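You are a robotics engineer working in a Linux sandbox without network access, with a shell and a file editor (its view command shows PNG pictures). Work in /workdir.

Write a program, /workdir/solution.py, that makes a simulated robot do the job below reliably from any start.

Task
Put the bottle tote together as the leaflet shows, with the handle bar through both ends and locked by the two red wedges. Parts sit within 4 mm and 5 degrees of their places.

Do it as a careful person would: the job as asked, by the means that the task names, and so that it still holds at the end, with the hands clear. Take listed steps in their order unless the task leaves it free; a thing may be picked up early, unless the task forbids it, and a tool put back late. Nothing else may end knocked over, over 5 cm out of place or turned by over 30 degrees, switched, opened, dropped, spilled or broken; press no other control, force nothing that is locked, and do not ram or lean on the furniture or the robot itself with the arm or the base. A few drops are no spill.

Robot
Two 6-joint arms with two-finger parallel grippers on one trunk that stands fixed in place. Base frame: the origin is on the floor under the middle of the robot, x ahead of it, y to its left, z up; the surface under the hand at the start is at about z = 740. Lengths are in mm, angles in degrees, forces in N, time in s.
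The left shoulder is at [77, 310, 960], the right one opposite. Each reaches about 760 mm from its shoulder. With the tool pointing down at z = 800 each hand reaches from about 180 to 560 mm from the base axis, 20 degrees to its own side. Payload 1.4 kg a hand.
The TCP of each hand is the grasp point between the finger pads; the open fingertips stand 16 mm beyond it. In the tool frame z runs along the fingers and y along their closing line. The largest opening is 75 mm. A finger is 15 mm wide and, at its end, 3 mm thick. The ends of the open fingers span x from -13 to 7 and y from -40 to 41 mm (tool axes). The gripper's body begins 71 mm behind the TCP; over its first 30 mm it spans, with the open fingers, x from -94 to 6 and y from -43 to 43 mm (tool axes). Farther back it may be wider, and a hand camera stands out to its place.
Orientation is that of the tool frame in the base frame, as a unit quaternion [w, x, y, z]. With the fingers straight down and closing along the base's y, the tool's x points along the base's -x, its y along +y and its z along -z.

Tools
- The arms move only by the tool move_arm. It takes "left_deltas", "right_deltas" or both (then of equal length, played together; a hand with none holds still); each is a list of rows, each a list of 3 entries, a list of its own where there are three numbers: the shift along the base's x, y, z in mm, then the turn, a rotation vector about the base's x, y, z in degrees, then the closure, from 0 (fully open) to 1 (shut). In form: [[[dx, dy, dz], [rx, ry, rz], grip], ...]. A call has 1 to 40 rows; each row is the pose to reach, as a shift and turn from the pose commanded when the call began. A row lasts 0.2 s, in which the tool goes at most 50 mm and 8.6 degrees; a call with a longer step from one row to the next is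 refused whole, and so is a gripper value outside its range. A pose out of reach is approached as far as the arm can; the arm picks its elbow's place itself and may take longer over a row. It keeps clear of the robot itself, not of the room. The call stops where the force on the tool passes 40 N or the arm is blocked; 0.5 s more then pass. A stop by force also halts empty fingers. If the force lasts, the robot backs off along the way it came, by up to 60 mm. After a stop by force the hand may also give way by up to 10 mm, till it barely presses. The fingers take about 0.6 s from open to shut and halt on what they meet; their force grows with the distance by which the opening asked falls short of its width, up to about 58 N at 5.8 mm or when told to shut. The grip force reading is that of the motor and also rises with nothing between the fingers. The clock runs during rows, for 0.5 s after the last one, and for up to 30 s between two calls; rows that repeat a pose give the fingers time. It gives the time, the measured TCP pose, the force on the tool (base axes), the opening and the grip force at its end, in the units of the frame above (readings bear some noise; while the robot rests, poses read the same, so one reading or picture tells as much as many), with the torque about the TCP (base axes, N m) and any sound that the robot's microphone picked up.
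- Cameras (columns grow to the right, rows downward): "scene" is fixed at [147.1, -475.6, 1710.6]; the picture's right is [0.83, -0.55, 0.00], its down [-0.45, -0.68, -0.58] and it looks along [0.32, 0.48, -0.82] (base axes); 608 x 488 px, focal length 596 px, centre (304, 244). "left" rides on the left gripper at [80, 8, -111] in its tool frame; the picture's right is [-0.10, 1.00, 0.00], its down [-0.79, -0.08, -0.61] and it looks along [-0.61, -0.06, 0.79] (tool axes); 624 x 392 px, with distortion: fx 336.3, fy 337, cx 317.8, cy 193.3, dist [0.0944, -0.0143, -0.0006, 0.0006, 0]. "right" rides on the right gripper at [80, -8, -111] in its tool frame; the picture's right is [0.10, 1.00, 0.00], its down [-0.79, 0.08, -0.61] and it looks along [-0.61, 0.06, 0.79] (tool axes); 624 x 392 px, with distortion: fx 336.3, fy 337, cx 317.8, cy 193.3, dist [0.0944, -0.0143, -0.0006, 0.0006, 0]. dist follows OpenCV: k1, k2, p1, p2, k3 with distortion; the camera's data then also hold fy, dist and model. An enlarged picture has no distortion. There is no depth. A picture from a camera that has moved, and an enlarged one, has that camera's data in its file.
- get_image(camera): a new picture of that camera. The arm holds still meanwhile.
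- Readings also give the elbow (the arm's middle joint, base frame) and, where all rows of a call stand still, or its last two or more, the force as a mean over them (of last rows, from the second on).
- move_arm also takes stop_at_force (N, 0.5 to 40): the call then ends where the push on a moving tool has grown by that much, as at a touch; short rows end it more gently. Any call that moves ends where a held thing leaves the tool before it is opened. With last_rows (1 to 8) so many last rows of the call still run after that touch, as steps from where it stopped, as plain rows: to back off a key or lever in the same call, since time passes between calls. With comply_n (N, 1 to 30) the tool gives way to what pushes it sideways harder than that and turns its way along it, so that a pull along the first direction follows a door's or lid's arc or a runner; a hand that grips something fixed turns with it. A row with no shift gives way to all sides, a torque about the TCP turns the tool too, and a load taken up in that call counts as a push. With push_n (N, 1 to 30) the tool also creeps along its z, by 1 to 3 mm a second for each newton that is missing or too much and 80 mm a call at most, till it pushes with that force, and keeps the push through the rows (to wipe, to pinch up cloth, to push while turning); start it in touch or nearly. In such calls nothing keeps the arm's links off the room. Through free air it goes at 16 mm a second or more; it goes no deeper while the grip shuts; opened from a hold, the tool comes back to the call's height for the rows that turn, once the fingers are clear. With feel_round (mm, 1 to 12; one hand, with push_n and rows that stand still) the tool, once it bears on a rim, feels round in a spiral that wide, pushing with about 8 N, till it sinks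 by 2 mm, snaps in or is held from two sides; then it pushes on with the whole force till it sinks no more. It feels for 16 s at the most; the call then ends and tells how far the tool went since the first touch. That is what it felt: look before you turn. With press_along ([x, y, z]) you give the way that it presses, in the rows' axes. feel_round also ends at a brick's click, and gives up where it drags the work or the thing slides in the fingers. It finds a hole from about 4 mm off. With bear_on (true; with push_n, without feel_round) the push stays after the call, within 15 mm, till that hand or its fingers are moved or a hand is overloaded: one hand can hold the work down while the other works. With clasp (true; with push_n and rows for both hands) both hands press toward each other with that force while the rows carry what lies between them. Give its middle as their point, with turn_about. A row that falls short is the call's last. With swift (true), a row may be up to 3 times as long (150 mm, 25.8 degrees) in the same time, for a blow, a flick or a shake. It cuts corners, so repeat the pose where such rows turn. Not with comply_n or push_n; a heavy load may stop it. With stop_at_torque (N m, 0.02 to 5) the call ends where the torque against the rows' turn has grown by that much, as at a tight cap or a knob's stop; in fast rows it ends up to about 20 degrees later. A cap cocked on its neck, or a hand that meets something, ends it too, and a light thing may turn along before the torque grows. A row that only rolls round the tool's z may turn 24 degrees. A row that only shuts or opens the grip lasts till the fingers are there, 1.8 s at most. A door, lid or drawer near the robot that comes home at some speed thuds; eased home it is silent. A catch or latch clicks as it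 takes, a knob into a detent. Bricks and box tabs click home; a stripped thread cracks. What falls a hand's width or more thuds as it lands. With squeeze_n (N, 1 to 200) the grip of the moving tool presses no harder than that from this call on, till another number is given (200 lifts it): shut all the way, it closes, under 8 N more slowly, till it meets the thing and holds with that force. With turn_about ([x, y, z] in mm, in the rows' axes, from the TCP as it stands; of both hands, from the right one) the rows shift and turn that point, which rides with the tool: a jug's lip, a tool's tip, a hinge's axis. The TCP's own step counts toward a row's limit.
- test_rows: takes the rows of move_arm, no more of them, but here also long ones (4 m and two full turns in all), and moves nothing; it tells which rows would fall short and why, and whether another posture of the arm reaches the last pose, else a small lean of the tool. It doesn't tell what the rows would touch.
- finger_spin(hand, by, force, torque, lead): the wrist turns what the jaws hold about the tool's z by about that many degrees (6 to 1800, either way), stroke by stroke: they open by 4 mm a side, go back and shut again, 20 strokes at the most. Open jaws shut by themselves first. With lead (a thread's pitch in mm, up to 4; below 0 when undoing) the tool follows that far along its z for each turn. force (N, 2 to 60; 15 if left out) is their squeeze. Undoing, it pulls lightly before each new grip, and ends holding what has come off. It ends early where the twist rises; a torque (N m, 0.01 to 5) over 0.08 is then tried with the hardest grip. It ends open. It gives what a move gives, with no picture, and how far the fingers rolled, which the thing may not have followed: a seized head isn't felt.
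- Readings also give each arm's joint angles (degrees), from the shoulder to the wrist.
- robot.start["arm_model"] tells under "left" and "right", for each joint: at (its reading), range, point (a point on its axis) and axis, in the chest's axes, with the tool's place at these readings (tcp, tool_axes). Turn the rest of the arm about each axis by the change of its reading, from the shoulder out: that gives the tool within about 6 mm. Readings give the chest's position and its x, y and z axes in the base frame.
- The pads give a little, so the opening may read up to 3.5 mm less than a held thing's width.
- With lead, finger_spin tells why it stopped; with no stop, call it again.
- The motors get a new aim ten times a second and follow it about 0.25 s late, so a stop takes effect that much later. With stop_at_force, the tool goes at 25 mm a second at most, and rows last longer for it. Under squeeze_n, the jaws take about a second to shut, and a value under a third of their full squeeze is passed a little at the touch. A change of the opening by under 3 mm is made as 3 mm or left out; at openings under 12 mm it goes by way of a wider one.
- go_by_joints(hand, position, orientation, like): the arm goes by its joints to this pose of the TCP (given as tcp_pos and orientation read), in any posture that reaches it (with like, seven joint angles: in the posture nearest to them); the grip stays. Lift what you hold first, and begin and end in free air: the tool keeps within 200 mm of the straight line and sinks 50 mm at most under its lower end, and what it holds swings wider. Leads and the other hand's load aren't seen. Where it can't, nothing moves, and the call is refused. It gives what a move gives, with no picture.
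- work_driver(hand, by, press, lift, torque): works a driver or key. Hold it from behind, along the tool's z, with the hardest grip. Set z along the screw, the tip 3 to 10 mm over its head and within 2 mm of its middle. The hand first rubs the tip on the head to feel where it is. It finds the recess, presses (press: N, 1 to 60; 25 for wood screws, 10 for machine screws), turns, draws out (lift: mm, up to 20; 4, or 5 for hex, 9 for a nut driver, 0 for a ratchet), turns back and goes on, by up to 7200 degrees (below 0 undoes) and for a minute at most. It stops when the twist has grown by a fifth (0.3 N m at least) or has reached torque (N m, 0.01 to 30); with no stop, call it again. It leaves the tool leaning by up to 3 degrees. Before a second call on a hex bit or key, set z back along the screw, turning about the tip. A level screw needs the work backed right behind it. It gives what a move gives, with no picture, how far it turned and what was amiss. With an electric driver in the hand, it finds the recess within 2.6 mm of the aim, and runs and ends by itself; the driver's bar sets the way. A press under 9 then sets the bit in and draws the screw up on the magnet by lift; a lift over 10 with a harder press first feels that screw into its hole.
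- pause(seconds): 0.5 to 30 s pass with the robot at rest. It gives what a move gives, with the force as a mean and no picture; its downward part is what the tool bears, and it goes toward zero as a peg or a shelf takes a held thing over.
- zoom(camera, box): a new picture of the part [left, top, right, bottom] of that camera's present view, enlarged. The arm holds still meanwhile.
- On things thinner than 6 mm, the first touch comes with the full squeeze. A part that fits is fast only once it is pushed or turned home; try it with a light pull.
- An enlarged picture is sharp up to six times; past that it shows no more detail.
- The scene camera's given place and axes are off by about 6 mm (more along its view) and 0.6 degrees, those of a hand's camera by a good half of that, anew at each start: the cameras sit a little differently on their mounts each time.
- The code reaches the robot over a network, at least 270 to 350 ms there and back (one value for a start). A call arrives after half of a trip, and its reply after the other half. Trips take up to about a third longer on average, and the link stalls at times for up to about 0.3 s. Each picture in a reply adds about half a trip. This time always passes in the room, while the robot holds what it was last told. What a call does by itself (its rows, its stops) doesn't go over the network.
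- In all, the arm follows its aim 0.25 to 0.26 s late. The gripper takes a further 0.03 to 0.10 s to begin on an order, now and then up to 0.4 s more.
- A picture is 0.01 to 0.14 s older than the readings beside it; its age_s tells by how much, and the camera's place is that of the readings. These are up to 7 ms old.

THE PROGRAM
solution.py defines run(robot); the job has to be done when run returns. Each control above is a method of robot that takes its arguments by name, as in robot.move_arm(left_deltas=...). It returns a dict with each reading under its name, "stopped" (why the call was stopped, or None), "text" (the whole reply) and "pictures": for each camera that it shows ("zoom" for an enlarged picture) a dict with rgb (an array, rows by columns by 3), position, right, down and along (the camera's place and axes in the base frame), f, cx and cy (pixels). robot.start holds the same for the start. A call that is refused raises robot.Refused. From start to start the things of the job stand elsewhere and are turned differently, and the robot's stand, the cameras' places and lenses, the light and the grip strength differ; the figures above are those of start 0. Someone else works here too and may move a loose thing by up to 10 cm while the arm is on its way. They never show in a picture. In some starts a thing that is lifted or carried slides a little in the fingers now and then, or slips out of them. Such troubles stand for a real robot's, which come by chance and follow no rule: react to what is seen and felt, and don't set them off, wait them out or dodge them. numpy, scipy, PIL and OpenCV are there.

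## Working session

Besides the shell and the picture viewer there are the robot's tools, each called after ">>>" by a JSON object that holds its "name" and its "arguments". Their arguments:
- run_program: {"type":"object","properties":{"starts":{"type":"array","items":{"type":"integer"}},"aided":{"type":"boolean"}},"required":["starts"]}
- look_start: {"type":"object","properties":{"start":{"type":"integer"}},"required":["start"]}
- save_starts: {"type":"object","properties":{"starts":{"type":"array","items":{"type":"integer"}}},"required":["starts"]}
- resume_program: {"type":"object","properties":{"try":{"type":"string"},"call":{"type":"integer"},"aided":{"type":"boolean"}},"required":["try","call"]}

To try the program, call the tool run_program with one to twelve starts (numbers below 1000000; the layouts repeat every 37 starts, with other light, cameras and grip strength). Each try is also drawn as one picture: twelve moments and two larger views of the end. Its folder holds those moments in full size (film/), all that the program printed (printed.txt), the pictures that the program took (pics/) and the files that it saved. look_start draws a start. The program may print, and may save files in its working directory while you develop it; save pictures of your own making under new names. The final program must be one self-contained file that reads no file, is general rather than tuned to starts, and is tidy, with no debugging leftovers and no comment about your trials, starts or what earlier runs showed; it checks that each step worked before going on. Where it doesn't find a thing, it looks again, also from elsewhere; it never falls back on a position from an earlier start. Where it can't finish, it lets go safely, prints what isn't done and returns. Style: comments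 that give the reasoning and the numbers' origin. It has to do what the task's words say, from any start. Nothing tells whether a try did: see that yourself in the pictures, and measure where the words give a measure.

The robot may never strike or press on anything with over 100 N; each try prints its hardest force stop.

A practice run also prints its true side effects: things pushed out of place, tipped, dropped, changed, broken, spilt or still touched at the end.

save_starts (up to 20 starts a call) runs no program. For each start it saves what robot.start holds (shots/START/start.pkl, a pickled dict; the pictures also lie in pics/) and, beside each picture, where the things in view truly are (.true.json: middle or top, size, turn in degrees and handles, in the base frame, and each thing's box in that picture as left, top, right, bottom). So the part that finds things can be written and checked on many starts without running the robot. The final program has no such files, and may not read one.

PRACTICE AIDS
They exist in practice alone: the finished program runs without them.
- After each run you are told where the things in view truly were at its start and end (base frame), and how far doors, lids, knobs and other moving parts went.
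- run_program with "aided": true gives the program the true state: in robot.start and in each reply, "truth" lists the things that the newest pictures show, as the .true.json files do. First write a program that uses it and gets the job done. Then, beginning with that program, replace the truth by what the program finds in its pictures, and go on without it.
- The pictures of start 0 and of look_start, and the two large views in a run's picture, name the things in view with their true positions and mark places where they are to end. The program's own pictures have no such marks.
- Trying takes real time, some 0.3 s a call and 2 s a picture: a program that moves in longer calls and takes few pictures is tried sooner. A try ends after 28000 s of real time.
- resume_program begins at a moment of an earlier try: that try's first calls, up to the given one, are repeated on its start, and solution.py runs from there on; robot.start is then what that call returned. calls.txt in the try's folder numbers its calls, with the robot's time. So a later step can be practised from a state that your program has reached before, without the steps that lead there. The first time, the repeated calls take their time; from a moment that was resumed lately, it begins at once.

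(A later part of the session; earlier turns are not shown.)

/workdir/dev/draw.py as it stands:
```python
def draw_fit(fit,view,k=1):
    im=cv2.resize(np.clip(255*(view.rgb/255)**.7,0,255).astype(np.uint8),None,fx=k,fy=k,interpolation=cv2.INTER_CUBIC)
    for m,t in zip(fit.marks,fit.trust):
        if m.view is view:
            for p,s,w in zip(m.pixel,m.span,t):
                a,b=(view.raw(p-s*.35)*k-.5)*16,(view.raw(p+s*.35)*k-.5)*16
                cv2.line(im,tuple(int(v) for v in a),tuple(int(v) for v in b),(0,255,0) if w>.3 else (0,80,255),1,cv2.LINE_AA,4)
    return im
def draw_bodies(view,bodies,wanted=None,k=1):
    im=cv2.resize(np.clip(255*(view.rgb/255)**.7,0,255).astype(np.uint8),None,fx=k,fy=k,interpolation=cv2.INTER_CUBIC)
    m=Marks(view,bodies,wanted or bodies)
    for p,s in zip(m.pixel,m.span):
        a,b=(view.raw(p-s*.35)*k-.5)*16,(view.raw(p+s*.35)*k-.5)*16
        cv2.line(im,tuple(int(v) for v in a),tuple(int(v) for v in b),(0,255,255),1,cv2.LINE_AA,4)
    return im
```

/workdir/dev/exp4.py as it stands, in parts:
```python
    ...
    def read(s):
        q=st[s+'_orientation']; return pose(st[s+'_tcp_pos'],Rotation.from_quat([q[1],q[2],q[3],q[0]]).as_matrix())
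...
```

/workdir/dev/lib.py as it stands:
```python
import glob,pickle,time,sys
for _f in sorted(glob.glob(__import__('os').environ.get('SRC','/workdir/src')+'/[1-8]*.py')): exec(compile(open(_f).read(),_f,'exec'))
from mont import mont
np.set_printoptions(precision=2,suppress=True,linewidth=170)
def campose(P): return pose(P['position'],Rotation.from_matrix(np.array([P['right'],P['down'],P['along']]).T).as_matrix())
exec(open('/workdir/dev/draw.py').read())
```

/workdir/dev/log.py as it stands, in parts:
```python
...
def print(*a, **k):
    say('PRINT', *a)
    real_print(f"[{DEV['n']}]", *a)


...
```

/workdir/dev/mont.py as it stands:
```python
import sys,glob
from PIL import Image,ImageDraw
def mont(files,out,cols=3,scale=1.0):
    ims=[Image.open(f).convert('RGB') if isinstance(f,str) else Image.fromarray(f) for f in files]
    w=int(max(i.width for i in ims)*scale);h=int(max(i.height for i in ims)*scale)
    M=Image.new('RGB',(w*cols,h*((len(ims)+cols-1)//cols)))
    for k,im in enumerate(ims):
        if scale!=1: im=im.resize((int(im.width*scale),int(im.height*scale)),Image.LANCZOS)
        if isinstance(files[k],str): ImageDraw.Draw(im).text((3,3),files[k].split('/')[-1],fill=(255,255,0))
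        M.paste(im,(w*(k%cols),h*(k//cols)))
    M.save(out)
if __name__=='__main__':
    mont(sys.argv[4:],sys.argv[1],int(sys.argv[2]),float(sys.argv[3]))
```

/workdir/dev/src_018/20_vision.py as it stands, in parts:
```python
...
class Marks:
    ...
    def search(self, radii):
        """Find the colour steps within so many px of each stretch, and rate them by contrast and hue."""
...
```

```bash
cd /workdir && cat src/70_work.py
```

```text
# ---------------------------------------------------------------------------
# The work.
# ---------------------------------------------------------------------------

class Assembly(Bench):
    def __init__(self, robot):
        super().__init__(robot)
        self.grasps = {}

    # -- planning -------------------------------------------------------------

    def ways_to_take(self, part, in_joint):
        """Straight up and, where the arm is too short for that, with the part rolled over by the closing fingers."""
        without = self.obstacles(part)
        obstacles, corners = (self.obstacles(), without), part.solid.corners
        if in_joint:
            return [Action(part, [part.T], obstacles, (22, 11), 0)]
        actions = []
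        for roll in (0, 7, -7, 14, -14, 21, -21, 28, -28, 35, -35):
            T = moved(part.T, np.r_[0, 0, 0, roll * part.T[:3, 0]], part.centre)
            T = shifted(T, Z * (apply(part.T, corners)[:, 2].min() - apply(T, corners)[:, 2].min()))
            if roll and (part.solid not in (RAIL, BAR) or without.gap([(part.solid, shifted(T, 2 * Z))], 1) < -1):
                continue
            lift = next((lift for lift in (25, 35, 50, 70, 100) if without.gap([(part.solid, shifted(T, lift * Z))], 12) >= 12), 130)
            path = [shifted(T, Z * lift * share) for share in (0, 0.5, 1)]
            actions.append(Action(part, path, obstacles, (22, 11), abs(roll) / 7))
        return actions

    def ways_to_put(self, job, part):
        without, actions = self.obstacles(part), []
        for way in [way for way in job.ways if way.holds(part)] or job.ways:
            with_part = Obstacles(without.placed + [(job.solid, way.at(way.stop))])
            path = [way.at(left) for left in way.stations(way.stop, way.start, 25)]
            actions.append(Action(part, path, (with_part, without), (16, 9), way.cost, way))
        return actions

    def plan(self, job, parts, holder=None):
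        """The next grip towards the job's end: (grip,) to take a part up or put it in, or two and their meeting."""
        if job.solid not in self.grasps:
            self.grasps[job.solid] = Grasps.of(job.solid)
        grasps, best = self.grasps[job.solid].shunning(job.failed), (np.inf, None)
        for part in parts:
            to_put, in_joint = self.ways_to_put(job, part), job.holds(part)
            putting = [Options(arm, grasps, to_put) for arm in self.arms]
            if holder:
                held = Grasps.held_by(holder).shunning(job.failed)
                firsts = [held.grip(holder, 0, 0)]
                if not held.inside:
                    grip = Options(holder, held, to_put, degrees=0.5, mm=-1).grip(0)
                    best = (grip.cost, (grip,))
            else:
                to_take = self.ways_to_take(part, in_joint)
                taking = [Options(arm, grasps, to_take) for arm in self.arms]
                for pair in zip(taking, putting):
                    cost, grip = one_hand_plan(*pair, best[0])
                    best = (cost, (grip,)) if grip else best
            # Below this cost no relay could be cheaper; and a part in its joints is only pushed home.
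            if best[0] > HANDOVER_COST + (4 if holder else 8) and not in_joint:
                if not holder:
                    if job.solid in NOTCHES:
                        notches = Grasps.in_notches(job.solid).shunning(job.failed)
                        taking += [Options(arm, notches, to_take[:1], mm=0.3) for arm in self.arms]
                    firsts = [grip for options in taking for grip in options.shortlist(36)]
                lasts = [grip for options in putting for grip in options.shortlist(16)]
                plain = RANDOM.permutation(np.flatnonzero(grasps.costs < 0.3))[:16]
                spares = [grasps.grip(arm, index, 1) for arm in self.arms for index in plain]
                cost, relay = relay_plan(job.solid, firsts, lasts, spares, self.obstacles(part), best[0])
                best = (cost, relay if holder else relay[:1]) if relay else best
        return best[1] if np.isfinite(best[0]) else None

    # -- taking ---------------------------------------------------------------

    def in_fingers(self, arm, scale=1):
        return doubt_about(arm.T, IN_FINGERS * scale ** 2, arm.load.centre)

    def close_in(self, grip, part, hand, arms, spread):
        """Grasp the part; hand is the tool's pose in its frame.  The open hand stands back from there."""
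        arm, believed = grip.arm, part.T
        around = np.vstack([ball(apply(part.T, hand[:3, 3]), 100), apply(part.T, part.solid.corners)])
        if not self.shown(part, self.look(arms, around, part, spread, thorough=True)):
            part.T, part.lost = believed, part.parent is None
            raise Trouble(f"the {part.name} isn't where it was")
        if np.abs(misplacement(part, believed)).max() > 12:
            raise Trouble(f"the {part.name} has moved")
        hand = part.T @ hand
        for by in (grip.back - 8, 12, 0, 0):
            off = np.linalg.norm(step_between(arm.T, backed(hand, by))[:3])
            if off > 1.2:
                arm.slide([backed(hand, by)], pace=8)
                arm.allow_for_lag()
        # Told to shut, or to go 6 mm farther than they can, the fingers press with their full force.
        arm.move(opening=grip.width + 7 if grip.inside else 0, rest=3)
        if arm.empty or not -4.5 < arm.opening - grip.width < 3.5:
            opening = arm.opening
            self.withdraw(grip)
            raise Trouble(f"the fingers shut to {opening:.0f} mm on a width of {grip.width:.0f} mm")
        part.T = arm.T @ inv(grip.grasp)
        arm.hold(part)

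    def withdraw(self, grip, right_by=np.zeros(3)):
        """Take the strain off the arm, open the fingers and draw them back.

        right_by: the way that the barely open fingertips go first, to stand a leaning part upright."""
        arm = grip.arm
        if arm.load:
            arm.let_go()
        arm.lag = np.zeros(6)
        arm.move([arm.angles], rest=1)
        if np.linalg.norm(right_by) > 3:
            arm.move(opening=grip.width + 7, rest=2)
            # Swinging about the wrist takes no more reach.
            wrist = arm.links(arm.angles)[3][:3, 3]
            lever = arm.T[:3, 3] - wrist
            arm.slide([moved(arm.T, np.r_[0, 0, 0, np.degrees(np.cross(lever, right_by) / (lever @ lever))], wrist)], pace=3, rest=2)
        arm.move(opening=grip.opening, rest=2)
        clear = next((by for by in np.arange(grip.back, 0, -8) if leeway(arm.angles_for(backed(arm.T, by))) > 0), 0)
        arm.slide([backed(arm.T, clear)], pace=8)

    def take_up(self, grip):
        arm, action, part = grip.arm, grip.action, grip.action.part
        self.park(self.other(arm))
        hand = action.path[0] @ grip.grasp
        self.travel(arm, arm.angles_for(backed(hand, grip.back)), grip.opening)
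        self.close_in(grip, part, inv(part.T) @ hand, [arm], LYING)
        arm.slide([shifted(arm.T, action.path[-1][:3, 3] - action.path[0][:3, 3])])

    def hand_over(self, giver, taker, meeting):
        part, giver, taker = giver.arm.load, giver.in_the_air(), taker.in_the_air()
        self.park(taker.arm)
        self.travel(giver.arm, giver.arm.angles_for(meeting @ giver.grasp))
        self.travel(taker.arm, taker.arm.angles_for(backed(part.T @ taker.grasp)), taker.opening)
        self.close_in(taker, part, taker.grasp, self.arms, self.in_fingers(giver.arm))
        self.withdraw(giver)
        self.park(giver.arm)

    def lay_down(self, arm):
        """Put the load on the bare table in front of the board, as flat as the grasp allows."""
        part, obstacles, actions = arm.load, self.obstacles(arm.load), []
        for upright, yaw, y in product(UPRIGHTS, (0, 45), (-240, -80, 80, 240)):
            T = pose(turn=yaw * Z) @ pose(turn=upright) @ pose(-part.solid.centre)
            height = -apply(T, part.solid.corners)[:, 2].min()
            T = shifted(T, (-195, y, TABLE.corners[:, 2].max() + height + 1))
            if obstacles.gap([(part.solid, T)], 1) > 0:
                actions.append(Action(part, [T, shifted(T, 30 * Z)], (obstacles, obstacles), (16,), height / 5))
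        grip = Options(arm, Grasps.held_by(arm), actions).grip(0)
        if not grip.action:
            raise Trouble(f"there is no place to lay the {part.name} down")
        self.park(self.other(arm))
        self.travel(arm, arm.angles_for(grip.action.path[1] @ grip.grasp))
        arm.slide([grip.action.path[0] @ grip.grasp])
        part.lost = True
        self.withdraw(grip)

    def drag(self, parts):
        for part in parts:
            part.lost = True

    # -- putting in -----------------------------------------------------------

    def mate(self, solid, point):
        return min((body for body in [self.floor] + [job.part for job in self.jobs] if body and body.solid is solid),
                   key=lambda body: np.linalg.norm(body.centre - point))

    def drift(self, job):
        """The shift and yaw that take the job's seat to where its mates really are."""
        middle, rows, offsets = job.seats[0][:3, 3], [0.1 * np.eye(3)], [np.zeros(3)]
        for solid, point, axes in job.joints:
            mate = self.mate(solid, point)
            seats = next((other.seats for other in self.jobs if other.part is mate), [np.eye(4)])
            seat = max(seats, key=lambda seat: seat[:3, 0] @ mate.T[:3, 0])
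            offset = apply(mate.T @ inv(seat), point) - point
            rows.append([[*axis[:2], np.radians(np.cross(point - middle, axis)[2])] for axis in axes])
            offsets.append(np.dot(axes, offset))
        x, y, yaw = np.linalg.lstsq(np.vstack(rows), np.concatenate(offsets), rcond=None)[0]
        return moved(np.eye(4), np.array([x, y, 0, 0, 0, yaw]), middle)

    def put_in(self, job, grip):
        arm, way, part = grip.arm, grip.action.way, grip.arm.load
        if not way.holds(part):
            self.park(self.other(arm))
            self.travel(arm, arm.angles_for(way.at(way.start) @ grip.grasp))
        insertion = Insertion(self, job, arm, way)
        try:
            insertion.run()
        except Trouble:
            if arm.load:
                insertion.advance(way.start)
            raise
        seat, across = self.drift(job) @ way.seat, arm.T[:3, 1]
        pinched = apply(inv(part.local), 10 * Z)
        self.withdraw(grip, across * (across @ (apply(seat, pinched) - apply(part.T, pinched))))
        fit = self.look(insertion.arms, insertion.around(0), part, doubt((1.5, 1.5, 1 + way.stop), 2))
        part.lost = not (self.shown(part, fit) and self.sits(part, job))
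        # The parts before it may have been disturbed.
        for other in self.jobs:
            if other.part and not self.sits(other.part, other):
                other.part.lost = True

    def sits(self, part, job):
        """Within 3 mm and 3.5 degrees, which leaves some of the 4 and 5 allowed for what the pictures may be off."""
        step = self.to_seat(part, job)
        return np.linalg.norm(step[:3]) < 3 and np.linalg.norm(step[3:]) < 3.5

    def take_stock(self):
        """Find what is lost and tick off what is in its place; the first job that isn't done, if any."""
        for part in self.parts:
            if part.lost:
                self.find(part)
        for job in self.jobs:
            job.part = next((part for part in self.parts if part.solid is job.solid and part.parent is None and self.sits(part, job)), None)
        holder = next((arm for arm in self.arms if arm.load), None)
        return next((job for job in self.jobs if not job.part and (not holder or holder.load.solid is job.solid)), None), holder

    def step(self, job, holder):
        """Take up, pass on or put in a part for the job."""
        loose = [part for part in self.parts if part.solid is job.solid and part not in self.seated]
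        parts = [holder.load] if holder else list(filter(job.holds, loose)) or loose
        plan = self.plan(job, parts, holder)
        if not plan:
            print(f"there is no grasp that gets the {job.name} to its place")
            return self.lay_down(holder) if holder else self.drag(parts)
        try:
            if not holder:
                self.take_up(*plan)
            elif len(plan) == 1:
                self.put_in(job, *plan)
            else:
                self.hand_over(*plan)
        except Trouble:
            if not any(part.lost for part in parts):
                job.failed.append(plan[:2][-1].grasp)
            raise

    def inspect(self):
        """Look the finished tote over from both sides."""
        for arm in self.arms:
            self.park(self.other(arm))
            self.overview(arm, 100 * Z)

    def assemble(self):
        self.survey()
        tries, inspected = Counter(), False
        while True:
            job, holder = self.take_stock()
            if not job and inspected:
                return
            tries[job] += 1
            if tries[job] > 16:  # a job takes two to four steps
                raise Trouble(f"the {job.name} couldn't be put in")
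            try:
                inspected = not job
                self.step(job, holder) if job else self.inspect()
            except Trouble as trouble:
                print(trouble)


class Insertion:
    """Takes a held part along its way, looking after every step.

    Each small move ends about 0.5 mm off by chance, and the joints allow 0.75 mm.  So the part is lined up
    just before each gate and tried; where it doesn't pass, it is lifted and tried again.  It is never dragged,
    as the parts that it meets stand loose.  The arm is so soft that a miss presses with 1 or 2 N only."""

    def __init__(self, assembly, job, arm, way):
        self.assembly, self.job, self.arm, self.way, self.part = assembly, job, arm, way, arm.load
        self.mates = list({assembly.mate(solid, point) for solid, point, _ in job.joints} - {assembly.floor})
        self.arms, self.watched = [arm], None  # those whose cameras look on, and the gate that they are set for
        self.grasp, self.misses, self.beyond = inv(self.part.local), 0, 0

    def around(self, left):
        """Points that take in the joints that the part is in or about to enter, and as much of it as is near them."""
        joints = np.array([point for _, point, _ in self.job.joints], float)
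        gaps = self.part.solid.distance(apply(inv(self.way.at(left)), joints))
        joints = joints[gaps < gaps.min() + 80]
        corners, middle = apply(self.way.at(left), self.part.solid.corners), joints.mean(0)
        return np.vstack([ball(point, 45) for point in joints] + [middle + np.clip(corners - middle, -110, 110)])

    def goal(self, left):
        return self.assembly.drift(self.job) @ self.way.at(left)

    @property
    def left(self):
        """The distance that the part's most backward corner still has to go."""
        about = -misplacement(self.part, self.goal(0)).mean(0) @ self.way.heading
        return about - (misplacement(self.part, self.goal(about)) @ self.way.heading).min()

    @property
    def lean(self):
        """How far the mates have been pushed along the way."""
        return (self.goal(0) - self.assembly.floor.T @ self.way.at(0))[:3, 3] @ self.way.heading

    @property
    def astray(self):
        """How far to the side of its way the part's leading end is."""
        heading, off = self.way.heading, misplacement(self.part, self.goal(self.left))
        ahead = apply(self.part.T, self.part.solid.corners) @ heading
        return np.abs((off - np.outer(off @ heading, heading))[ahead > ahead.max() - 22]).max()

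    def measure(self, scale=0.4, thorough=False):
        assembly, part, believed = self.assembly, self.part, self.part.local
        fit = assembly.look(self.arms, self.around(self.left), part, assembly.in_fingers(self.arm, scale), thorough)
        if not assembly.shown(part, fit):
            part.local = believed
            raise Trouble(f"the {self.job.name} can't be made out in the hand")
        # The room for the hand was planned with 10 mm to spare at the most.
        if np.abs(apply(inv(part.local), PALM.corners) - apply(self.grasp, PALM.corners)).max() > 20:
            raise Trouble(f"the {self.job.name} has slid in the fingers")

    def advance(self, *stops, aside=np.zeros(3)):
        """Go along the way till these distances are left, one after another."""
        stations = [self.left]
        for stop in stops:
            stations += self.way.stations(stations[-1], stop, 5 if abs(stations[-1] - stop) > 15 else 2)[1:]
        self.arm.slide([shifted(self.goal(left), aside) @ inv(self.part.local) for left in stations[1:]])

    def scatter(self):
        """After a few misses the pictures are suspect, and the aim is scattered more and more."""
        return np.cross(self.way.heading, RANDOM.normal(size=3)) * min(0.12 * self.misses, 1.2)

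    def post_watcher(self, gate, elsewhere=False):
        way, arm = self.way, self.arm

        def angles(left, by=0):
            return arm.angles_for(backed(way.at(left) @ inv(self.part.local), by))

        sweep = [angles(left) for left in way.stations(way.start, way.stop, 40)] + [angles(way.stop, BACK)]
        if leeway(angles(gate + 3)) > -5:
            self.arms = [arm] + self.assembly.post_watcher(arm, [row for row in sweep if leeway(row) > -5], angles(gate + 3),
                                                           self.around(gate).mean(0), self.mates, elsewhere)
        self.watched = gate

    def circle(self, gate):
        """The floor stands firm in its frame, so a part may bear on it lightly and circle till it drops in."""
        share = np.linspace(0, 1, 34)
        radius = min(1.5 + 0.25 * self.misses, 3) * np.sin(np.pi * share)
        asides = radius[:, None] * np.c_[np.cos(25 * share), np.sin(25 * share), 0 * share]
        lefts = gate + np.interp(share, (0, 0.12, 0.85, 1), (2, -2, -4, -6))
        self.arm.slide([shifted(self.goal(left), aside) @ inv(self.part.local) for left, aside in zip(lefts, asides)])

    def try_gate(self, gate):
        """Try up to three times, by the readings alone, to get 6 mm past a gate; else end 3 mm before it."""
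        for _ in range(3):
            if self.astray > 1.5 or self.left < gate + 1.5:
                self.advance(gate + 3)
            if self.mates:
                self.advance(gate + 2, gate - 6, aside=self.scatter())
            else:
                self.circle(gate)
            if self.left < gate - 2.5:
                return
            self.misses += 1
        self.advance(gate + 3)

    def push_home(self):
        """Push a little beyond the stop; whether the part is there.  The more pushes it has withstood, the
        more of what seems to be left is put down to the pictures."""
        stop = self.way.stop
        if self.misses and self.left > stop + 3:
            self.advance(self.left + 3)
        self.advance(stop - min(3 + self.misses, 7), aside=self.scatter())
        self.measure()
        self.misses += 1
        return self.left < stop + min(1 + 0.75 * self.misses, 3.25)

    def centre(self):
        """Bring the bar a step nearer to lying evenly in upright ends; whether it does.

        The least friction takes the ends' tops along by some 7 mm.  So the bar is first centred in the leaning
        ends and then drawn back together with them."""
        if abs(self.left) > 1:
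            self.beyond = np.clip(self.beyond + self.left, -8, 8) if self.misses else 0
            self.advance(-self.beyond)
            self.misses += 1
        else:
            self.advance(self.lean)
            self.beyond, self.misses = 0, 0
        self.measure()
        return abs(self.left) < 1 and abs(self.lean) < 1.5

    def run(self):
        way, stage = self.way, None
        self.post_watcher(way.gates[-1] if self.left < way.gates[-1] + 100 else way.gates[0])
        self.measure(1.5, thorough=True)
        for _ in range(30):
            left, missed = self.left, self.misses
            gate = next((gate for gate in way.gates if gate < left + 2.5), None)
            self.misses, stage = self.misses if gate == stage else 0, gate
            if self.misses > 15:
                break
            if gate is None:
                if self.push_home() if way.bottoms else self.centre():
                    return
                continue
            if abs(gate - self.watched) > 100:
                self.post_watcher(gate)
            if left > gate + 10:
                self.advance(max(gate + 5, left - 50))
                self.arm.allow_for_lag()
            else:
                self.try_gate(gate)
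            # Six misses in a row are hardly chance: look from somewhere else.
            suspect = self.misses // 6 > missed // 6
            if suspect:
                self.post_watcher(gate, elsewhere=True)
            self.measure(1.5 if suspect else 0.4, thorough=suspect)
        raise Trouble(f"the {self.job.name} doesn't go in")


def run(robot):
    assembly = Assembly(robot)
    try:
        assembly.assemble()
    except Trouble as trouble:
        print(f"Not finished: {trouble}.  Still to go in:", ", ".join(job.name for job in assembly.jobs if not job.part))
    for arm in sorted(assembly.arms, key=lambda arm: not arm.load):
        try:
            if arm.load:
                assembly.lay_down(arm)
            assembly.park(arm)
        except Trouble as trouble:
            print(trouble)
```

```bash
cd /workdir && cat dev/replay.py dev/log.py dev/summ.py dev/track.py; cat dev/colour.py | head -60
```

```text
"""Replays a recorded try offline: from replay import *; R=Replay('runs/010_start0')"""
from lib import *
import os
from PIL import Image
class Done(BaseException): pass
class Replay:
    class Refused(Exception): pass
    def __init__(self,folder,stop=10**9):
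        self.log=pickle.load(open(folder+'/log.pkl','rb')); self.k=0; self.stop=stop
        self.files=[f for f in sorted(glob.glob(folder+'/pics/*.png'),key=lambda f:int(os.path.basename(f).split('_')[0])) if not os.path.basename(f).startswith('000')]
        self.start=self.log[0][2]; self.p=0
        for p in self.start['pictures'].values(): p['rgb']=cv2.imdecode(p['rgb'],1)
    def __getattr__(self,name):
        def call(**kw):
            self.k+=1
            if self.k>self.stop or self.k>=len(self.log): raise Done()
            n,k0,r=self.log[self.k]
            if n!=name: print('DIVERGED',self.k,n,name); raise Done()
            r=dict(r); r['pictures']={c:dict(p) for c,p in r['pictures'].items()}
            for p in r['pictures'].values():
                p['rgb']=np.array(Image.open(self.files[self.p]).convert('RGB')); self.p+=1
            return r
        return call
def use_log():
    g=sys.modules['lib'].__dict__
    exec(open('/workdir/dev/log.py').read(),g); g['DEV']['draw']=False
    return g


# ======================= development logging =======================
import pickle, time, traceback, os
np.set_printoptions(precision=1, suppress=True, linewidth=200)
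DEV = dict(n=0, clock=0, truth=[], replies=[], looks=0, draw=True, t0=time.time(), assembly=None)
import builtins
real_print = builtins.print
DEV['file'] = None
TRUE_NAMES = {END: "tote end", LONG: "long divider", SHORT: "short divider", RAIL: "side rail", BAR: "handle bar", WEDGE: "tusk wedge"}


def say(*a):
    real_print(f"[{DEV['n']:3d} {DEV['clock']:5.0f}s r{time.time() - DEV['t0']:5.0f}]", *a, flush=True, file=DEV['file'])


def print(*a, **k):
    say('PRINT', *a)
    real_print(f"[{DEV['n']}]", *a)


class Recorder:
    def __init__(self, robot):
        self.robot, self.start, self.Refused = robot, robot.start, robot.Refused
        self.note("start", {}, robot.start)

    def note(self, name, kw, r):
        DEV['clock'] = r.get('clock', DEV['clock'])
        if r.get('truth'):
            DEV['truth'] = r['truth']
        slim = dict(r)
        slim['pictures'] = {k: dict(p, rgb=cv2.imencode('.png', p['rgb'])[1] if name == 'start' else None) for k, p in (r.get('pictures') or {}).items()}
        DEV['replies'].append((name, kw, slim))

    def __getattr__(self, name):
        def call(**kw):
            r = getattr(self.robot, name)(**kw)
            DEV['n'] += 1
            if len(DEV['replies']) > LIMIT:
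                raise RuntimeError('call limit')
            self.note(name, kw, r)
            if r.get('stopped') or 'out of reach' in r['text'] or r.get('sound') or 'sound' in r['text']:
                say('  !!', r.get('stopped'), r['text'][:400].replace('\n', ' | '))
            return r
        return call


def overlay(fit, view):
    im = np.clip(255 * (view.rgb / 255) ** .7, 0, 255).astype(np.uint8)
    for m, t in zip(fit.marks, fit.trust):
        if m.view is view:
            for p, s, w in zip(m.pixel, m.span, t):
                a, b = (view.raw(p - s * .35) - .5) * 16, (view.raw(p + s * .35) - .5) * 16
                cv2.line(im, tuple(int(v) for v in a), tuple(int(v) for v in b), (0, 255, 0) if w > .3 else (0, 80, 255), 1, cv2.LINE_AA, 4)
    return im


def save_fit(fit, name):
    if DEV['draw'] and fit.views:
        ims = [overlay(fit, v) for v in fit.views]
        ims = [cv2.resize(i, (int(i.shape[1] * 392 / i.shape[0]), 392)) if i.shape[0] != 392 else i for i in ims]
        cols = min(len(ims), 3)
        M = np.zeros((392 * ((len(ims) + cols - 1) // cols), 624 * cols, 3), np.uint8)
        for k, i in enumerate(ims):
            M[392 * (k // cols):392 * (k // cols + 1), 624 * (k % cols):624 * (k % cols) + min(i.shape[1], 624)] = i[:, :624]
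        cv2.imwrite(name, M[..., ::-1], [cv2.IMWRITE_JPEG_QUALITY, 85])


def truth_of(part, a):
    things = DEV['truth']['things'] if isinstance(DEV['truth'], dict) else DEV['truth']
    if not things or part.solid not in TRUE_NAMES:
        return ''
    origin = inv(a.trunk.T)[:3, 3]
    origin = np.r_[min((475, 525), key=lambda v: abs(v - origin[0])), np.round(origin[1] / 50) * 50, 755]
    cands = [t for t in things if t['name'] == TRUE_NAMES[part.solid]]
    if not cands:
        return ''
    t = min(cands, key=lambda t: np.linalg.norm(np.array(t['centre']) - origin - part.centre))
    yaw = np.degrees(np.arctan2(part.T[1, 0], part.T[0, 0]))
    return f"ERR {part.centre - (np.array(t['centre']) - origin)} yaw {(yaw - t['yaw'] + 90) % 180 - 90:.1f} truetilt {t['tilt']}"


def brief(T, c):
    return f"{c} yaw {np.degrees(np.arctan2(T[1, 0], T[0, 0])):.1f} up {np.degrees(T[:2, 2])}"


def wrap(cls, name, before=None, after=None):
    orig = getattr(cls, name)

    def f(self, *a, **k):
        if before:
            before(self, *a, **k)
        r = orig(self, *a, **k)
        if after:
            after(self, r, *a, **k)
        return r
    setattr(cls, name, f)


def after_look(self, fit, arms, around=None, part=None, spread=None, thorough=False):
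    save_fit(fit, f"L{DEV['n']:03d}.jpg")
    text = ' '.join(f"{c.name[0]}:{fit.support(camera=c)[0]}/{fit.support(camera=c)[1]:.2f}" for c in dict.fromkeys(v.camera for v in fit.views))
    if part:
        n, share = fit.support([part])
        text += f" | {part.name} {n}/{share:.2f} w{fit.weakest(part)[1]:.2f} {brief(part.T, part.centre)} sd{np.sqrt(np.diag(fit.doubt_of(part))).round(2).tolist()} {truth_of(part, self)}"
    say('   look', text)


def after_plan(self, p, job, parts, holder=None):
    if not p:
        return
    g = p[0] if len(p) == 1 else p[1]
    a = g.action
    say(job.name, 'TAKE' if not holder else 'PUT' if len(p) == 1 else 'PASS', g.arm.side, a and a.part.name, 'cost %.1f act %.1f' % (g.cost, a.cost if a else 0), 'NOTCH' * g.inside,
        'at', g.grasp[:3, 3].round(), 'z', g.grasp[:3, 2].round(2).tolist(), 'x', g.grasp[:3, 0].round(1), 'open', round(g.opening), 'back', g.back)


def after_survey(self, r):
    say('stand', inv(self.trunk.T)[:3, 3], 'floor', brief(self.floor.T, self.floor.T[:3, 3]))
    for arm in self.arms:
        say(arm.side, 'errors', arm.errors, 'tint', arm.camera.tint.round(2).tolist())
    for part in self.parts:
        say('  ', part.name, brief(part.T, part.centre), truth_of(part, self))


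def after_measure(self, r, *a, **k):
    say(f"     left {self.left:.1f} astray {self.astray:.1f} mates", *(f"{m.centre} {np.degrees(m.T[:2, 2])}" for m in self.mates or [self.assembly.floor]))


wrap(Bench, 'look', after=after_look)
wrap(Bench, 'survey', after=after_survey)
wrap(Bench, 'spot', after=lambda self, r, part, views: say('spot', part.name, r, len(views), brief(part.T, part.centre), truth_of(part, self)))
wrap(Bench, 'post_watcher', after=lambda self, r, *a, **k: say('   watcher', r and r[0].camera.T[:3, 3]))
wrap(Assembly, 'plan', after=after_plan)
wrap(Assembly, 'close_in', after=lambda self, r, grip, *a: say('   gripped', round(grip.arm.opening, 1), 'of', round(grip.width, 1), 'lag', grip.arm.lag))
wrap(Insertion, 'measure', after=after_measure)
wrap(Insertion, 'advance', after=lambda self, r, *to, **k: say(f'     advance {np.round(to, 1)} -> left {self.left:.1f} astray {self.astray:.1f}'))
wrap(Insertion, 'circle', after=lambda self, r, g: say(f'     advance circle -> left {self.left:.1f} astray {self.astray:.1f}'))
wrap(Bench, 'follow', after=lambda self, r, part, *a: r and say('   FOLLOWED', part.name, brief(part.T, part.centre), truth_of(part, self)))
wrap(Arm, 'distrust', after=lambda self, r, f: f and say('   distrust', self.side, f))
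wrap(Assembly, '__init__', after=lambda self, r, *a: DEV.update(assembly=self))


def snapshot(a, *args):
    name = lambda p: p and p.name
    side = lambda f: f and f.side
    pickle.dump(dict(n=DEV['n'], start=DEV['start'], trunk=a.trunk.T, pivot=a.trunk.pivot, scene=a.scene.local, tint=a.scene.tint, floor=a.floor.T,
                     parts={p.name: (p.local, side(p.parent)) for p in a.parts}, lost=[p.name for p in a.parts if p.lost], jobs=[name(j.part) for j in a.jobs],
                     arms=[({k: v for k, v in vars(arm).items() if isinstance(v, (np.ndarray, float, int, bool, np.bool_))}, arm.camera.tint, name(arm.load)) for arm in a.arms]),
                open(f"state_{DEV['n']:03d}.pkl", 'wb'))


def restore(a, state):
    named = {p.name: p for p in a.parts}
    a.trunk.pivot, a.scene.local, a.scene.tint, a.floor.T = state['pivot'], state['scene'], state['tint'], state['floor']
    for arm, (fields, tint, load) in zip(a.arms, state['arms']):
        vars(arm).update({k: v for k, v in fields.items() if k in vars(arm)}, lag=np.zeros(6))
        arm.camera.tint, arm.load = tint, named.get(load)
    a.stand_at(state['trunk'])
    for name, (local, side) in state['parts'].items():
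        named[name].local, named[name].parent = local, next((arm for arm in a.arms if arm.side == side), None)
    for n in named:
        named[n].lost = n in state['lost']
    for job, n in zip(a.jobs, state['jobs']):
        job.part = named.get(n)


wrap(Assembly, 'plan', before=snapshot)
real_run = run
RESUME = None
LIMIT = 900


def run(robot):
    DEV['file'] = open('log.txt', 'w')
    try:
        recorder = Recorder(robot)
        DEV['start'] = DEV['replies'][0][2]
        if RESUME:
            state = pickle.load(open(RESUME, 'rb'))
            DEV['start'], DEV['n'] = state['start'], state['n']
            recorder.start = dict(state['start'], pictures={k: dict(p, rgb=cv2.imdecode(p['rgb'], 1)) for k, p in state['start']['pictures'].items()})
            Bench.survey = lambda self: restore(self, state)
        real_run(recorder)
    except Exception:
        say(traceback.format_exc())
        real_print(DEV['n'], traceback.format_exc()[-300:])
    finally:
        pickle.dump(DEV['replies'], open('log.pkl', 'wb'))
    say('END')
"""One line per step of a logged run: calls used, misses, troubles."""
import re, sys
for run in sys.argv[1:]:
    print('==', run)
    lines = open(run.rstrip('/') + '/log.txt').read().splitlines()
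    cur = None; out = []
    for l in lines:
        m = re.match(r'\[ *(\d+) +(\d+)s r *(\d+)\] (.*)', l)
        if not m:
            continue
        n, t, text = int(m[1]), int(m[2]), m[4]
        k = re.match(r'(.*?) (TAKE|PUT|PASS) (\w+) .*?cost ([\d.]+)', text)
        if k:
            cur = dict(n=n, text=f'{k[1]} {k[2]} {k[3][0]} c{k[4]}', adv=0, ex=[]); out.append(cur)
        elif text.startswith('END'):
            out.append(dict(n=n, text=f'END {t}s real {m[3]}', adv=0, ex=[]))
        elif cur is not None:
            if 'advance' in text: cur['adv'] += 1
            for key in ("PRINT", "spot", "distrust"):
                if key in text:
                    cur['ex'].append(f'{n}:' + re.sub(' +', ' ', text.strip())[:48 if key in ('PRINT', '!!') else 28])
        elif 'spot' in text or 'PRINT' in text:
            print('  ', n, re.sub(' +', ' ', text)[:120])
    row = ''
    for a, b in zip(out, out[1:] + [out[-1]]):
        s = f"{a['n']} {a['text']}" + (f" adv{a['adv']}" if a['adv'] else '')
        if a['ex']: s += ' {' + '; '.join(a['ex'][:7]) + ('...' if len(a['ex']) > 7 else '') + '}'
        if 'TAKE' in s and row: print('  ', row); row = ''
        row += s + ' | '
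    print('  ', row)
"""When a kind of part truly moved: track.py RUN NAME"""
import pickle,sys,numpy as np
R=pickle.load(open(f'/workdir/runs/{sys.argv[1]}/log.pkl','rb')); seen=[]
lo,hi=(int(sys.argv[3]),int(sys.argv[4])) if len(sys.argv)>3 else (0,9999)
last=None
for k,(name,kw,r) in enumerate(R):
    t=r.get('truth') or []; t=t['things'] if isinstance(t,dict) else t
    for x in t:
        if sys.argv[2] in x['name']:
            v=np.r_[x['centre'],x['tilt']]
            if not any(np.abs(v-s).max()<2.5 for s in seen[-6:]):
                seen.append(v)
                if lo<=k<=hi: print(k,'(prev pic',last,')',np.round(x['centre']).tolist(),'yaw',x['yaw'],'tilt',x['tilt'])
    if t: last=k
def colour_share(body, views, bodies):
    """Of the places where the views should show the body, the share that looks more like it than what is behind."""
    matches = [np.zeros(0, bool)]
    for view in views:
        others = [other for other in bodies + view.screens if other is not body]
        pixels, depth = view.project(apply(body.T, body.solid.filling[:150]))
        pixels = pixels[view.shows(pixels) & (depth > 30)]
        if len(pixels):
            eye, rays = view.camera.T[:3, 3], view.rays(pixels)
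            reach, which, _ = cast(eye, rays, others)
            colours, looks = view.colours(pixels), looks_of(others, which)
            behind = np.where(looks[:, 2] < 0.5, hue_misfit(view, colours, looks), 9)
            match = hue_misfit(view, colours, np.array(HUES[body.solid.material])) < np.minimum(behind + 0.3, 2)
            matches.append(match[cast(eye, rays, [body])[0] < reach])
    matches = np.concatenate(matches)
    return matches.sum() / max(len(matches), 1)
```

```bash
cd /workdir && cat dev/lib.py; for s in 1 4 11 19; do echo == $s; grep -E "spot|rail . \[" runs/018_start$s/log.txt | head -6 | cut -c1-190; done; ls dev | tr '\n' ' '
```

```text
import glob,pickle,time,sys
for _f in sorted(glob.glob(__import__('os').environ.get('SRC','/workdir/src')+'/[1-8]*.py')): exec(compile(open(_f).read(),_f,'exec'))
from mont import mont
np.set_printoptions(precision=2,suppress=True,linewidth=170)
def campose(P): return pose(P['position'],Rotation.from_matrix(np.array([P['right'],P['down'],P['along']]).T).as_matrix())
exec(open('/workdir/dev/draw.py').read())
== 1
[ 28    98s r   96] spot bar True 13 [ 165.1 -280.1   23.1] yaw -90.0 up [-0.8  0.1] ERR [ 0.1 -0.1  0.1] yaw -0.0 truetilt 0
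[ 28    98s r   96]    rail 1 [ -80. -280.   20.] yaw -90.0 up [ 0. -0.] ERR [-55.   0.   0.] yaw 0.0 truetilt 0
[ 28    98s r   96]    rail 2 [ -25.  -280.1   20.1] yaw -90.0 up [0.2 0. ] ERR [-0.  -0.1  0.1] yaw -0.0 truetilt 0
[114   291s r  418] spot rail 1 True 2 [-138.  -307.    -9.8] yaw -87.9 up [-57.3  -2.1] ERR [-0.   0.   0.2] yaw 0.1 truetilt 90
[500  1342s r 2765] spot near end True 3 [ -1.2  94.6 103.6] yaw 0.2 up [0.  0.2] ERR [-0.2  0.6 -0.4] yaw 0.2 truetilt 0
== 4
[ 28   103s r   86]    rail 1 [ -80.  -280.2   20. ] yaw -90.0 up [ 0.3 -0.1] ERR [-0.  -0.2  0. ] yaw 0.0 truetilt 0
[ 28   103s r   86]    rail 2 [ -25. -280.   20.] yaw -90.0 up [ 0. -0.] ERR [55.  0.  0.] yaw 0.0 truetilt 0
[112   274s r  361] spot rail 2 False 1 [ -25. -280.   20.] yaw -90.0 up [ 0. -0.] ERR [55.  0.  0.] yaw 0.0 truetilt 0
[113   274s r  381] spot rail 2 False 2 [ -25. -280.   20.] yaw -90.0 up [ 0. -0.] ERR [55.  0.  0.] yaw 0.0 truetilt 0
[117   294s r  427] spot rail 2 False 4 [ -25. -280.   20.] yaw -90.0 up [ 0. -0.] ERR [55.  0.  0.] yaw 0.0 truetilt 0
[118   294s r  466] spot rail 2 True 5 [ 100.2 -321.3   27. ] yaw 109.2 up [  1.  -11.3] ERR [  9.2 -20.3   7. ] yaw -0.8 truetilt 0
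== 11
[ 28   113s r  129]    rail 1 [ -80. -280.   20.] yaw -90.0 up [ 0. -0.] ERR [ 35. -97.   1.] yaw -70.0 truetilt 7
[ 28   113s r  129]    rail 2 [ -25. -280.   20.] yaw -90.0 up [ 0. -0.] ERR [ 90. -97.   1.] yaw -70.0 truetilt 7
[109   299s r  444] spot rail 1 True 2 [-115.1 -183.4   19. ] yaw 160.5 up [-7.4 -0.2] ERR [-0.1 -0.4  0. ] yaw 0.5 truetilt 7
[110   299s r  457] spot rail 2 False 1 [ -25. -280.   20.] yaw -90.0 up [ 0. -0.] ERR [ 90. -97.   1.] yaw -70.0 truetilt 7
[111   299s r  473] spot rail 2 False 2 [ -25. -280.   20.] yaw -90.0 up [ 0. -0.] ERR [ 90. -97.   1.] yaw -70.0 truetilt 7
[114   321s r  503] spot rail 2 False 4 [ -25. -280.   20.] yaw -90.0 up [ 0. -0.] ERR [ 90. -97.   1.] yaw -70.0 truetilt 7
== 19
[ 30   100s r   82]    rail 1 [ -80.  -280.    20.4] yaw -90.0 up [ 0.2 -0.1] ERR [-0.   0.   0.4] yaw -0.0 truetilt 0
[ 30   100s r   82]    rail 2 [ -25. -280.   20.] yaw -90.0 up [ 0. -0.] ERR [55.  0.  0.] yaw 0.0 truetilt 0
[117   292s r  397] spot rail 2 False 1 [ -25. -280.   20.] yaw -90.0 up [ 0. -0.] ERR [55.  0.  0.] yaw 0.0 truetilt 0
[118   292s r  422] spot rail 2 True 2 [  69.3 -290.5   44.6] yaw 101.2 up [  7.7 -15.3] ERR [-12.7  38.5  24.6] yaw 4.2 truetilt 0
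[270   683s r 1231] spot rail 2 True 2 [  82.5 -329.    20. ] yaw -84.0 up [0.1 0.1] ERR [-0.5 -0.   0. ] yaw 0.0 truetilt 0
[357   940s r 1660] spot bar True 3 [-191.    81.5   -3.7] yaw -90.3 up [-0.1 -0.4] ERR [ 0.  -0.5  0.3] yaw -0.3 truetilt 0
build.sh calib0.pkl calib0.py calib1.pkl camdata.py colour.py dims.py draw.py drops.py errfit.py exp1.py exp2.py exp3.py exp4.py exp5.py fake.py hand1.pkl harvest.py jumps.py kin.py lagfit.py lags.py lib.py log.py looks.py mont.py rectify.py replay.py resume.sh s2.sh show.sh src_017 src_018 state.py summ.py survey_only.py t1.py t10.py t11.py t12.py t13.py t14.py t15.py t16.py t17.py t18.py t19.py t2.py t20.py t21.py t22.py t23.py t24.py t25.py t26.py t27.py t28.py t29.py t3.py t30.py t31.py t32.py t33.py t34.py t35.py t36.py t4.py t5.py t6.py t7.py t8.py t9.py track.py views.py 
```

```bash
cd /workdir && awk -F'[][ ]+' '$2>=117 && $2<=200' runs/018_start19/log.txt | grep -vE "advance|watcher" | cut -c1-210 | sed 's/sd\[[^]]*\]//' | head -50
```

```text
[117   292s r  397] spot rail 2 False 1 [ -25. -280.   20.] yaw -90.0 up [ 0. -0.] ERR [55.  0.  0.] yaw 0.0 truetilt 0
[118   292s r  422] spot rail 2 True 2 [  69.3 -290.5   44.6] yaw 101.2 up [  7.7 -15.3] ERR [-12.7  38.5  24.6] yaw 4.2 truetilt 0
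[118   292s r  430] long divider PUT right long divider cost 9.9 act 6.0  at [44. -0. 83.] z [-0.17, -0.0, -0.98] x [ 1.  -0.  -0.2] open 24 back 60.0
[125   322s r  498]    look r:330/0.82 l:285/0.79 s:234/0.94 | long divider 116/0.94 w0.74 [-113.3    1.5  130.6] yaw -128.9 up [-17.    0.2]  ERR [-0.3 -0.5 -0.4] yaw 0.1 t
[125   322s r  498]      left 84.8 astray 2.9 mates [  0.8 -94.4 103.6] [-0.  0.] [  1.   93.7 103.5] [-0.   0.1]
[130   343s r  524]    look r:335/0.77 l:144/0.79 s:202/0.88 | long divider 86/0.93 w0.86 [-14.1   2.7  80.8] yaw -128.5 up [-17.1  -0.4]  ERR [-0.1 -0.3 -0.2] yaw -0.5 tru
[130   343s r  524]      left 34.9 astray 3.1 mates [  0.9 -94.2 103.6] [-0.  0.] [  1.   93.8 103.6] [-0.1  0.1]
[135   352s r  577]    look r:214/0.96 l:145/0.77 s:212/0.92 | long divider 46/0.94 w0.57 [-6.1  1.  61.5] yaw -89.9 up [-9.8 -0.1]  ERR [-0.1  0.   0.5] yaw 0.1 truetilt 10
[135   352s r  577]      left 14.2 astray 1.7 mates [  1.  -94.2 103.6] [-0.   0.1] [  1.   93.9 103.5] [-0.   0.1]
[140   370s r  596]    look r:86/0.96 l:139/0.77 s:216/0.93 | long divider 39/1.00 w1.00 [-4.5 -0.3 48. ] yaw -89.9 up [-8.8 -0.1]  ERR [ 0.5 -0.3 -0. ] yaw 0.1 truetilt 9
[140   370s r  596]      left 0.6 astray 0.8 mates [  0.9 -94.2 103.6] [-0.1  0.4] [  1.   93.9 103.5] [-0.   0.1]
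[144   373s r  603]    look r:87/0.97 l:139/0.77 s:217/0.93 | long divider 39/1.00 w1.00 [-4.5 -0.5 48.1] yaw -89.9 up [-8.9 -0.1]  ERR [ 0.5 -0.5  0.1] yaw 0.1 truetilt 9
[144   373s r  603]      left 0.7 astray 0.8 mates [  0.8 -94.1 103.6] [-0.1  0.6] [  1.   93.9 103.5] [-0.   0.1]
[153   385s r  623]    look r:214/0.95 l:164/0.79 s:240/0.92 | long divider 60/0.98 w0.98 [ 1.4 -0.5 48. ] yaw -90.0 up [-0.5  0.1]  ERR [ 0.4 -0.5  0. ] yaw -0.0 truetilt 0
[153   385s r  627] short divider TAKE left short divider cost 1.8 act 0.0  at [-28.   0.  58.] z [0.64, 0.0, -0.77] x [-0.8  0.  -0.6] open 30 back 60.0
[158   404s r  648]    look l:378/0.90 s:152/0.89 | short divider 53/0.88 w0.64 [-25.3 190.   34.3] yaw 0.1 up [-0.3  0.3]  ERR [-0.3  0.   0.3] yaw 0.1 truetilt 0
[163   417s r  656]    gripped 7.3 of 8.0 lag [ 0.  -0.1  0.2 -0.  -0.1 -0.1]
[164   419s r  660] short divider PUT left short divider cost 2.0 act 0.0  at [-28.   0.  58.] z [0.64, -0.0, -0.77] x [-0.8 -0.  -0.6] open 24 back 60.0
[171   432s r  700]    look l:277/0.93 r:274/0.88 s:160/0.98 | short divider 154/0.97 w0.92 [ -2.9   2.1 135.8] yaw 0.4 up [ 0.7 -0.3]  ERR [ 0.1  0.1 -0.2] yaw 0.4 truetilt 
[171   432s r  700]      left 84.5 astray 4.4 mates [ 1.1 -0.5 47.9] [-0.1 -0.1]
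[176   443s r  715]    look l:278/0.90 r:100/0.97 s:160/0.98 | short divider 129/0.98 w0.89 [ -1.   -0.7 121. ] yaw -0.2 up [ 0.4 -0.3]  ERR [-0.   0.3 -0. ] yaw -0.2 truet
[176   443s r  715]      left 69.5 astray 2.3 mates [ 1.1 -0.5 47.9] [ 0.  -0.1]
[184   454s r  732]    look l:274/0.90 r:91/0.99 s:154/0.97 | short divider 123/0.97 w0.82 [  0.8  -1.1 112.9] yaw -0.0 up [-0.2  0.2]  ERR [-0.2 -0.1 -0.1] yaw -0.0 truetil
[184   454s r  732]      left 61.1 astray 0.7 mates [ 0.8 -0.5 47.9] [ 0.  -0.1]
[189   459s r  740]    look l:243/0.88 r:92/0.99 s:150/0.96 | short divider 110/0.98 w0.91 [ 0.7 -0.3 90.1] yaw -0.1 up [0.  0.1]  ERR [-0.3 -0.3  0.1] yaw -0.1 truetilt 0
[189   459s r  740]      left 38.2 astray 0.2 mates [ 0.9 -0.4 48. ] [-0.1 -0.1]
[194   465s r  754]    look l:242/0.93 r:93/0.98 s:154/0.96 | short divider 115/0.98 w0.80 [ 0.9  0.3 78.8] yaw -0.0 up [ 0.1 -0.2]  ERR [-0.1  0.3 -0.2] yaw -0.0 truetilt 0
[194   465s r  754]      left 26.8 astray 0.6 mates [ 1.  -0.1 48. ] [-0.2 -0. ]
[199   470s r  768]    look l:173/0.94 r:90/0.97 s:160/0.94 | short divider 95/0.94 w0.66 [ 1.4 -0.  52.2] yaw 0.1 up [-0.1 -0.3]  ERR [ 0.4 -0.   0.2] yaw 0.1 truetilt 0
[199   470s r  768]      left 0.3 astray 0.5 mates [ 1.1 -0.2 48. ] [-0.  -0.1]
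```

```bash
cd /workdir && awk -F'[][ ]+' '$2>=117 && $2<=150' runs/018_start4/log.txt | grep -vE "advance|watcher" | cut -c1-210 | sed 's/sd\[[^]]*\]//' | head -20
```

```text
[117   294s r  427] spot rail 2 False 4 [ -25. -280.   20.] yaw -90.0 up [ 0. -0.] ERR [55.  0.  0.] yaw 0.0 truetilt 0
[118   294s r  466] spot rail 2 True 5 [ 100.2 -321.3   27. ] yaw 109.2 up [  1.  -11.3] ERR [  9.2 -20.3   7. ] yaw -0.8 truetilt 0
[118   294s r  472] long divider PUT right long divider cost 4.6 act 0.5  at [52.  0. 81.] z [0.0, -0.0, -1.0] x [1. 0. 0.] open 24 back 45.0
[126   339s r  535]    look r:273/0.61 l:301/0.79 s:213/0.96 | long divider 139/0.95 w0.65 [-106.6    0.1  132.9] yaw -130.1 up [-9.   0.6]  ERR [-0.6  0.1 -0.1] yaw -0.1 t
[126   339s r  535]      left 85.6 astray 1.3 mates [  0.8  93.6 103.7] [-0.2  0.1] [  0.3 -94.5 103.6] [ 0.  -0.2]
[130   354s r  554]    look r:174/0.93 l:139/0.72 s:213/0.91 | long divider 80/0.93 w0.84 [-11.    0.5  83. ] yaw -129.3 up [-8.3  0.1]  ERR [0.  0.5 0. ] yaw -0.3 truetilt 
[130   354s r  554]      left 35.8 astray 2.6 mates [  0.6  93.8 103.7] [-0.   0.1] [  0.3 -94.3 103.6] [0.1 0. ]
[134   362s r  568]    look r:109/0.96 l:144/0.74 s:193/0.90 | long divider 41/0.93 w0.83 [-4.4  1.2 60.1] yaw -90.0 up [-3.2  0.3]  ERR [0.6 0.2 0.1] yaw -0.0 truetilt 3
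[134   362s r  568]      left 12.7 astray 2.5 mates [  0.6  93.9 103.6] [-0.   0.1] [  0.3 -94.2 103.6] [0. 0.]
[139   368s r  582]    look r:117/0.94 l:143/0.73 s:190/0.90 | long divider 32/0.94 w0.63 [-1.6 -0.6 48.3] yaw -90.0 up [-3.3  0.1]  ERR [0.4 0.4 0.3] yaw -0.0 truetilt 3
[139   368s r  582]      left 0.5 astray 0.5 mates [  0.6  93.9 103.6] [-0.   0.1] [  0.2 -94.1 103.5] [0. 0.]
[143   372s r  593]    look r:118/0.96 l:146/0.73 s:191/0.91 | long divider 33/0.94 w0.63 [-1.3 -0.7 48.3] yaw -90.0 up [-3.2 -0.1]  ERR [0.7 0.3 0.3] yaw -0.0 truetilt 3
[143   372s r  593]      left 0.5 astray 0.7 mates [  0.6  93.9 103.6] [-0.   0.1] [  0.2 -94.1 103.5] [ 0. -0.]
```

```bash
cd /workdir && cat > dev/t37.py <<'E'
import re,glob,sys
kind=sys.argv[1]
for f in sorted(glob.glob('runs/01[678]_*/log.txt')):
    L=open(f).read().splitlines(); hist=''
    for i,l in enumerate(L):
        m=re.search(r'\] '+kind+r' (TAKE|PUT|PASS) (\w).*cost ([\d.]+) act ([\d.]+) .*at (\[.*?\]) z (\[.*?\])',l)
        if not m: continue
        if m[1]=='TAKE': hist=f'take {m[2]} act{m[4]} {m[5]} z{m[6]}'
        if m[1]=='TAKE': continue
        for k in L[i+1:i+8]:
            n=re.search(r'look .*\| .*? (\d+/[\d.]+) w([\d.]+) \[.*?\] yaw (\S+) up (\[.*?\])',k)
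            if n:
                print(f[5:-8],l[1:4],m[1],m[2],re.sub(' +',' ',m[5]),m[6],'|',n[1],n[3],re.sub(' +',' ',n[4]),'| prev',re.sub(' +',' ',hist)[:14]); break
        if m[1]=='PASS': hist='passed'
E
python3 dev/t37.py "handle bar" | grep PUT
```

```text
018_start1 304 PUT r [115. -0. 20.] [-0.17, -0.0, -0.98] | 102/0.81 -89.9 [ 0.5 18. ] | prev take r act4.0 
018_start1 327 PUT l [-115. -0. 15.] [0.17, 0.0, -0.98] | 136/0.85 -89.8 [-0.7 -1.6] | prev passed
018_start1 429 PUT l [-113. -0. 15.] [0.2, -0.02, -0.98] | 127/0.88 -90.3 [-0.2 -0.1] | prev passed
018_start10 288 PUT r [115. 0. 20.] [-0.17, -0.0, -0.98] | 179/0.89 -90.2 [-1.2 -0.9] | prev take r act3.0 
018_start11 369 PUT r [115. 0. 20.] [-0.17, -0.0, -0.98] | 166/0.90 -89.4 [-0.8 1.8] | prev take r act3.0 
018_start13 311 PUT r [123. 0. 19.] [-0.5, -0.0, -0.87] | 175/0.90 -90.0 [-0.4 0.3] | prev take r act2.0 
018_start15 303 PUT r [115. -0. 15.] [-0.17, 0.0, -0.98] | 155/0.83 -90.4 [-0.9 2.6] | prev take r act4.0 
018_start17 313 PUT r [113. 0. 15.] [0.0, -0.0, -1.0] | 150/0.91 -90.2 [-1.6 -1.2] | prev take r act2.0 
018_start19 336 PUT r [123. 0. 21.] [-0.5, -0.0, -0.87] | 114/0.86 -89.0 [ -2.8 -13.9] | prev take r act4.0 
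018_start19 378 PUT l [-124. 2. 11.] [0.64, 0.77, 0.0] | 143/0.87 -90.5 [-0.9 0.8] | prev passed
018_start2 326 PUT r [120. -0. 15.] [-0.17, -0.0, -0.98] | 150/0.90 -90.1 [ 3. -8.3] | prev take r act3.0 
018_start2 348 PUT l [-130. 0. 17.] [0.34, 0.0, -0.94] | 141/0.85 -89.4 [-1.1 -0.4] | prev passed
018_start4 312 PUT r [115. -0. 15.] [-0.17, -0.0, -0.98] | 149/0.88 -90.0 [-1.7 -0.6] | prev take r act4.0 
018_start6 321 PUT r [115. 0. 15.] [-0.17, 0.0, -0.98] | 168/0.88 -89.6 [-1.4 -2.7] | prev take r act4.0 
018_start9 314 PUT l [124. -2. 11.] [-0.64, -0.77, 0.0] | 166/0.92 89.6 [-1. -0.6] | prev passed
```

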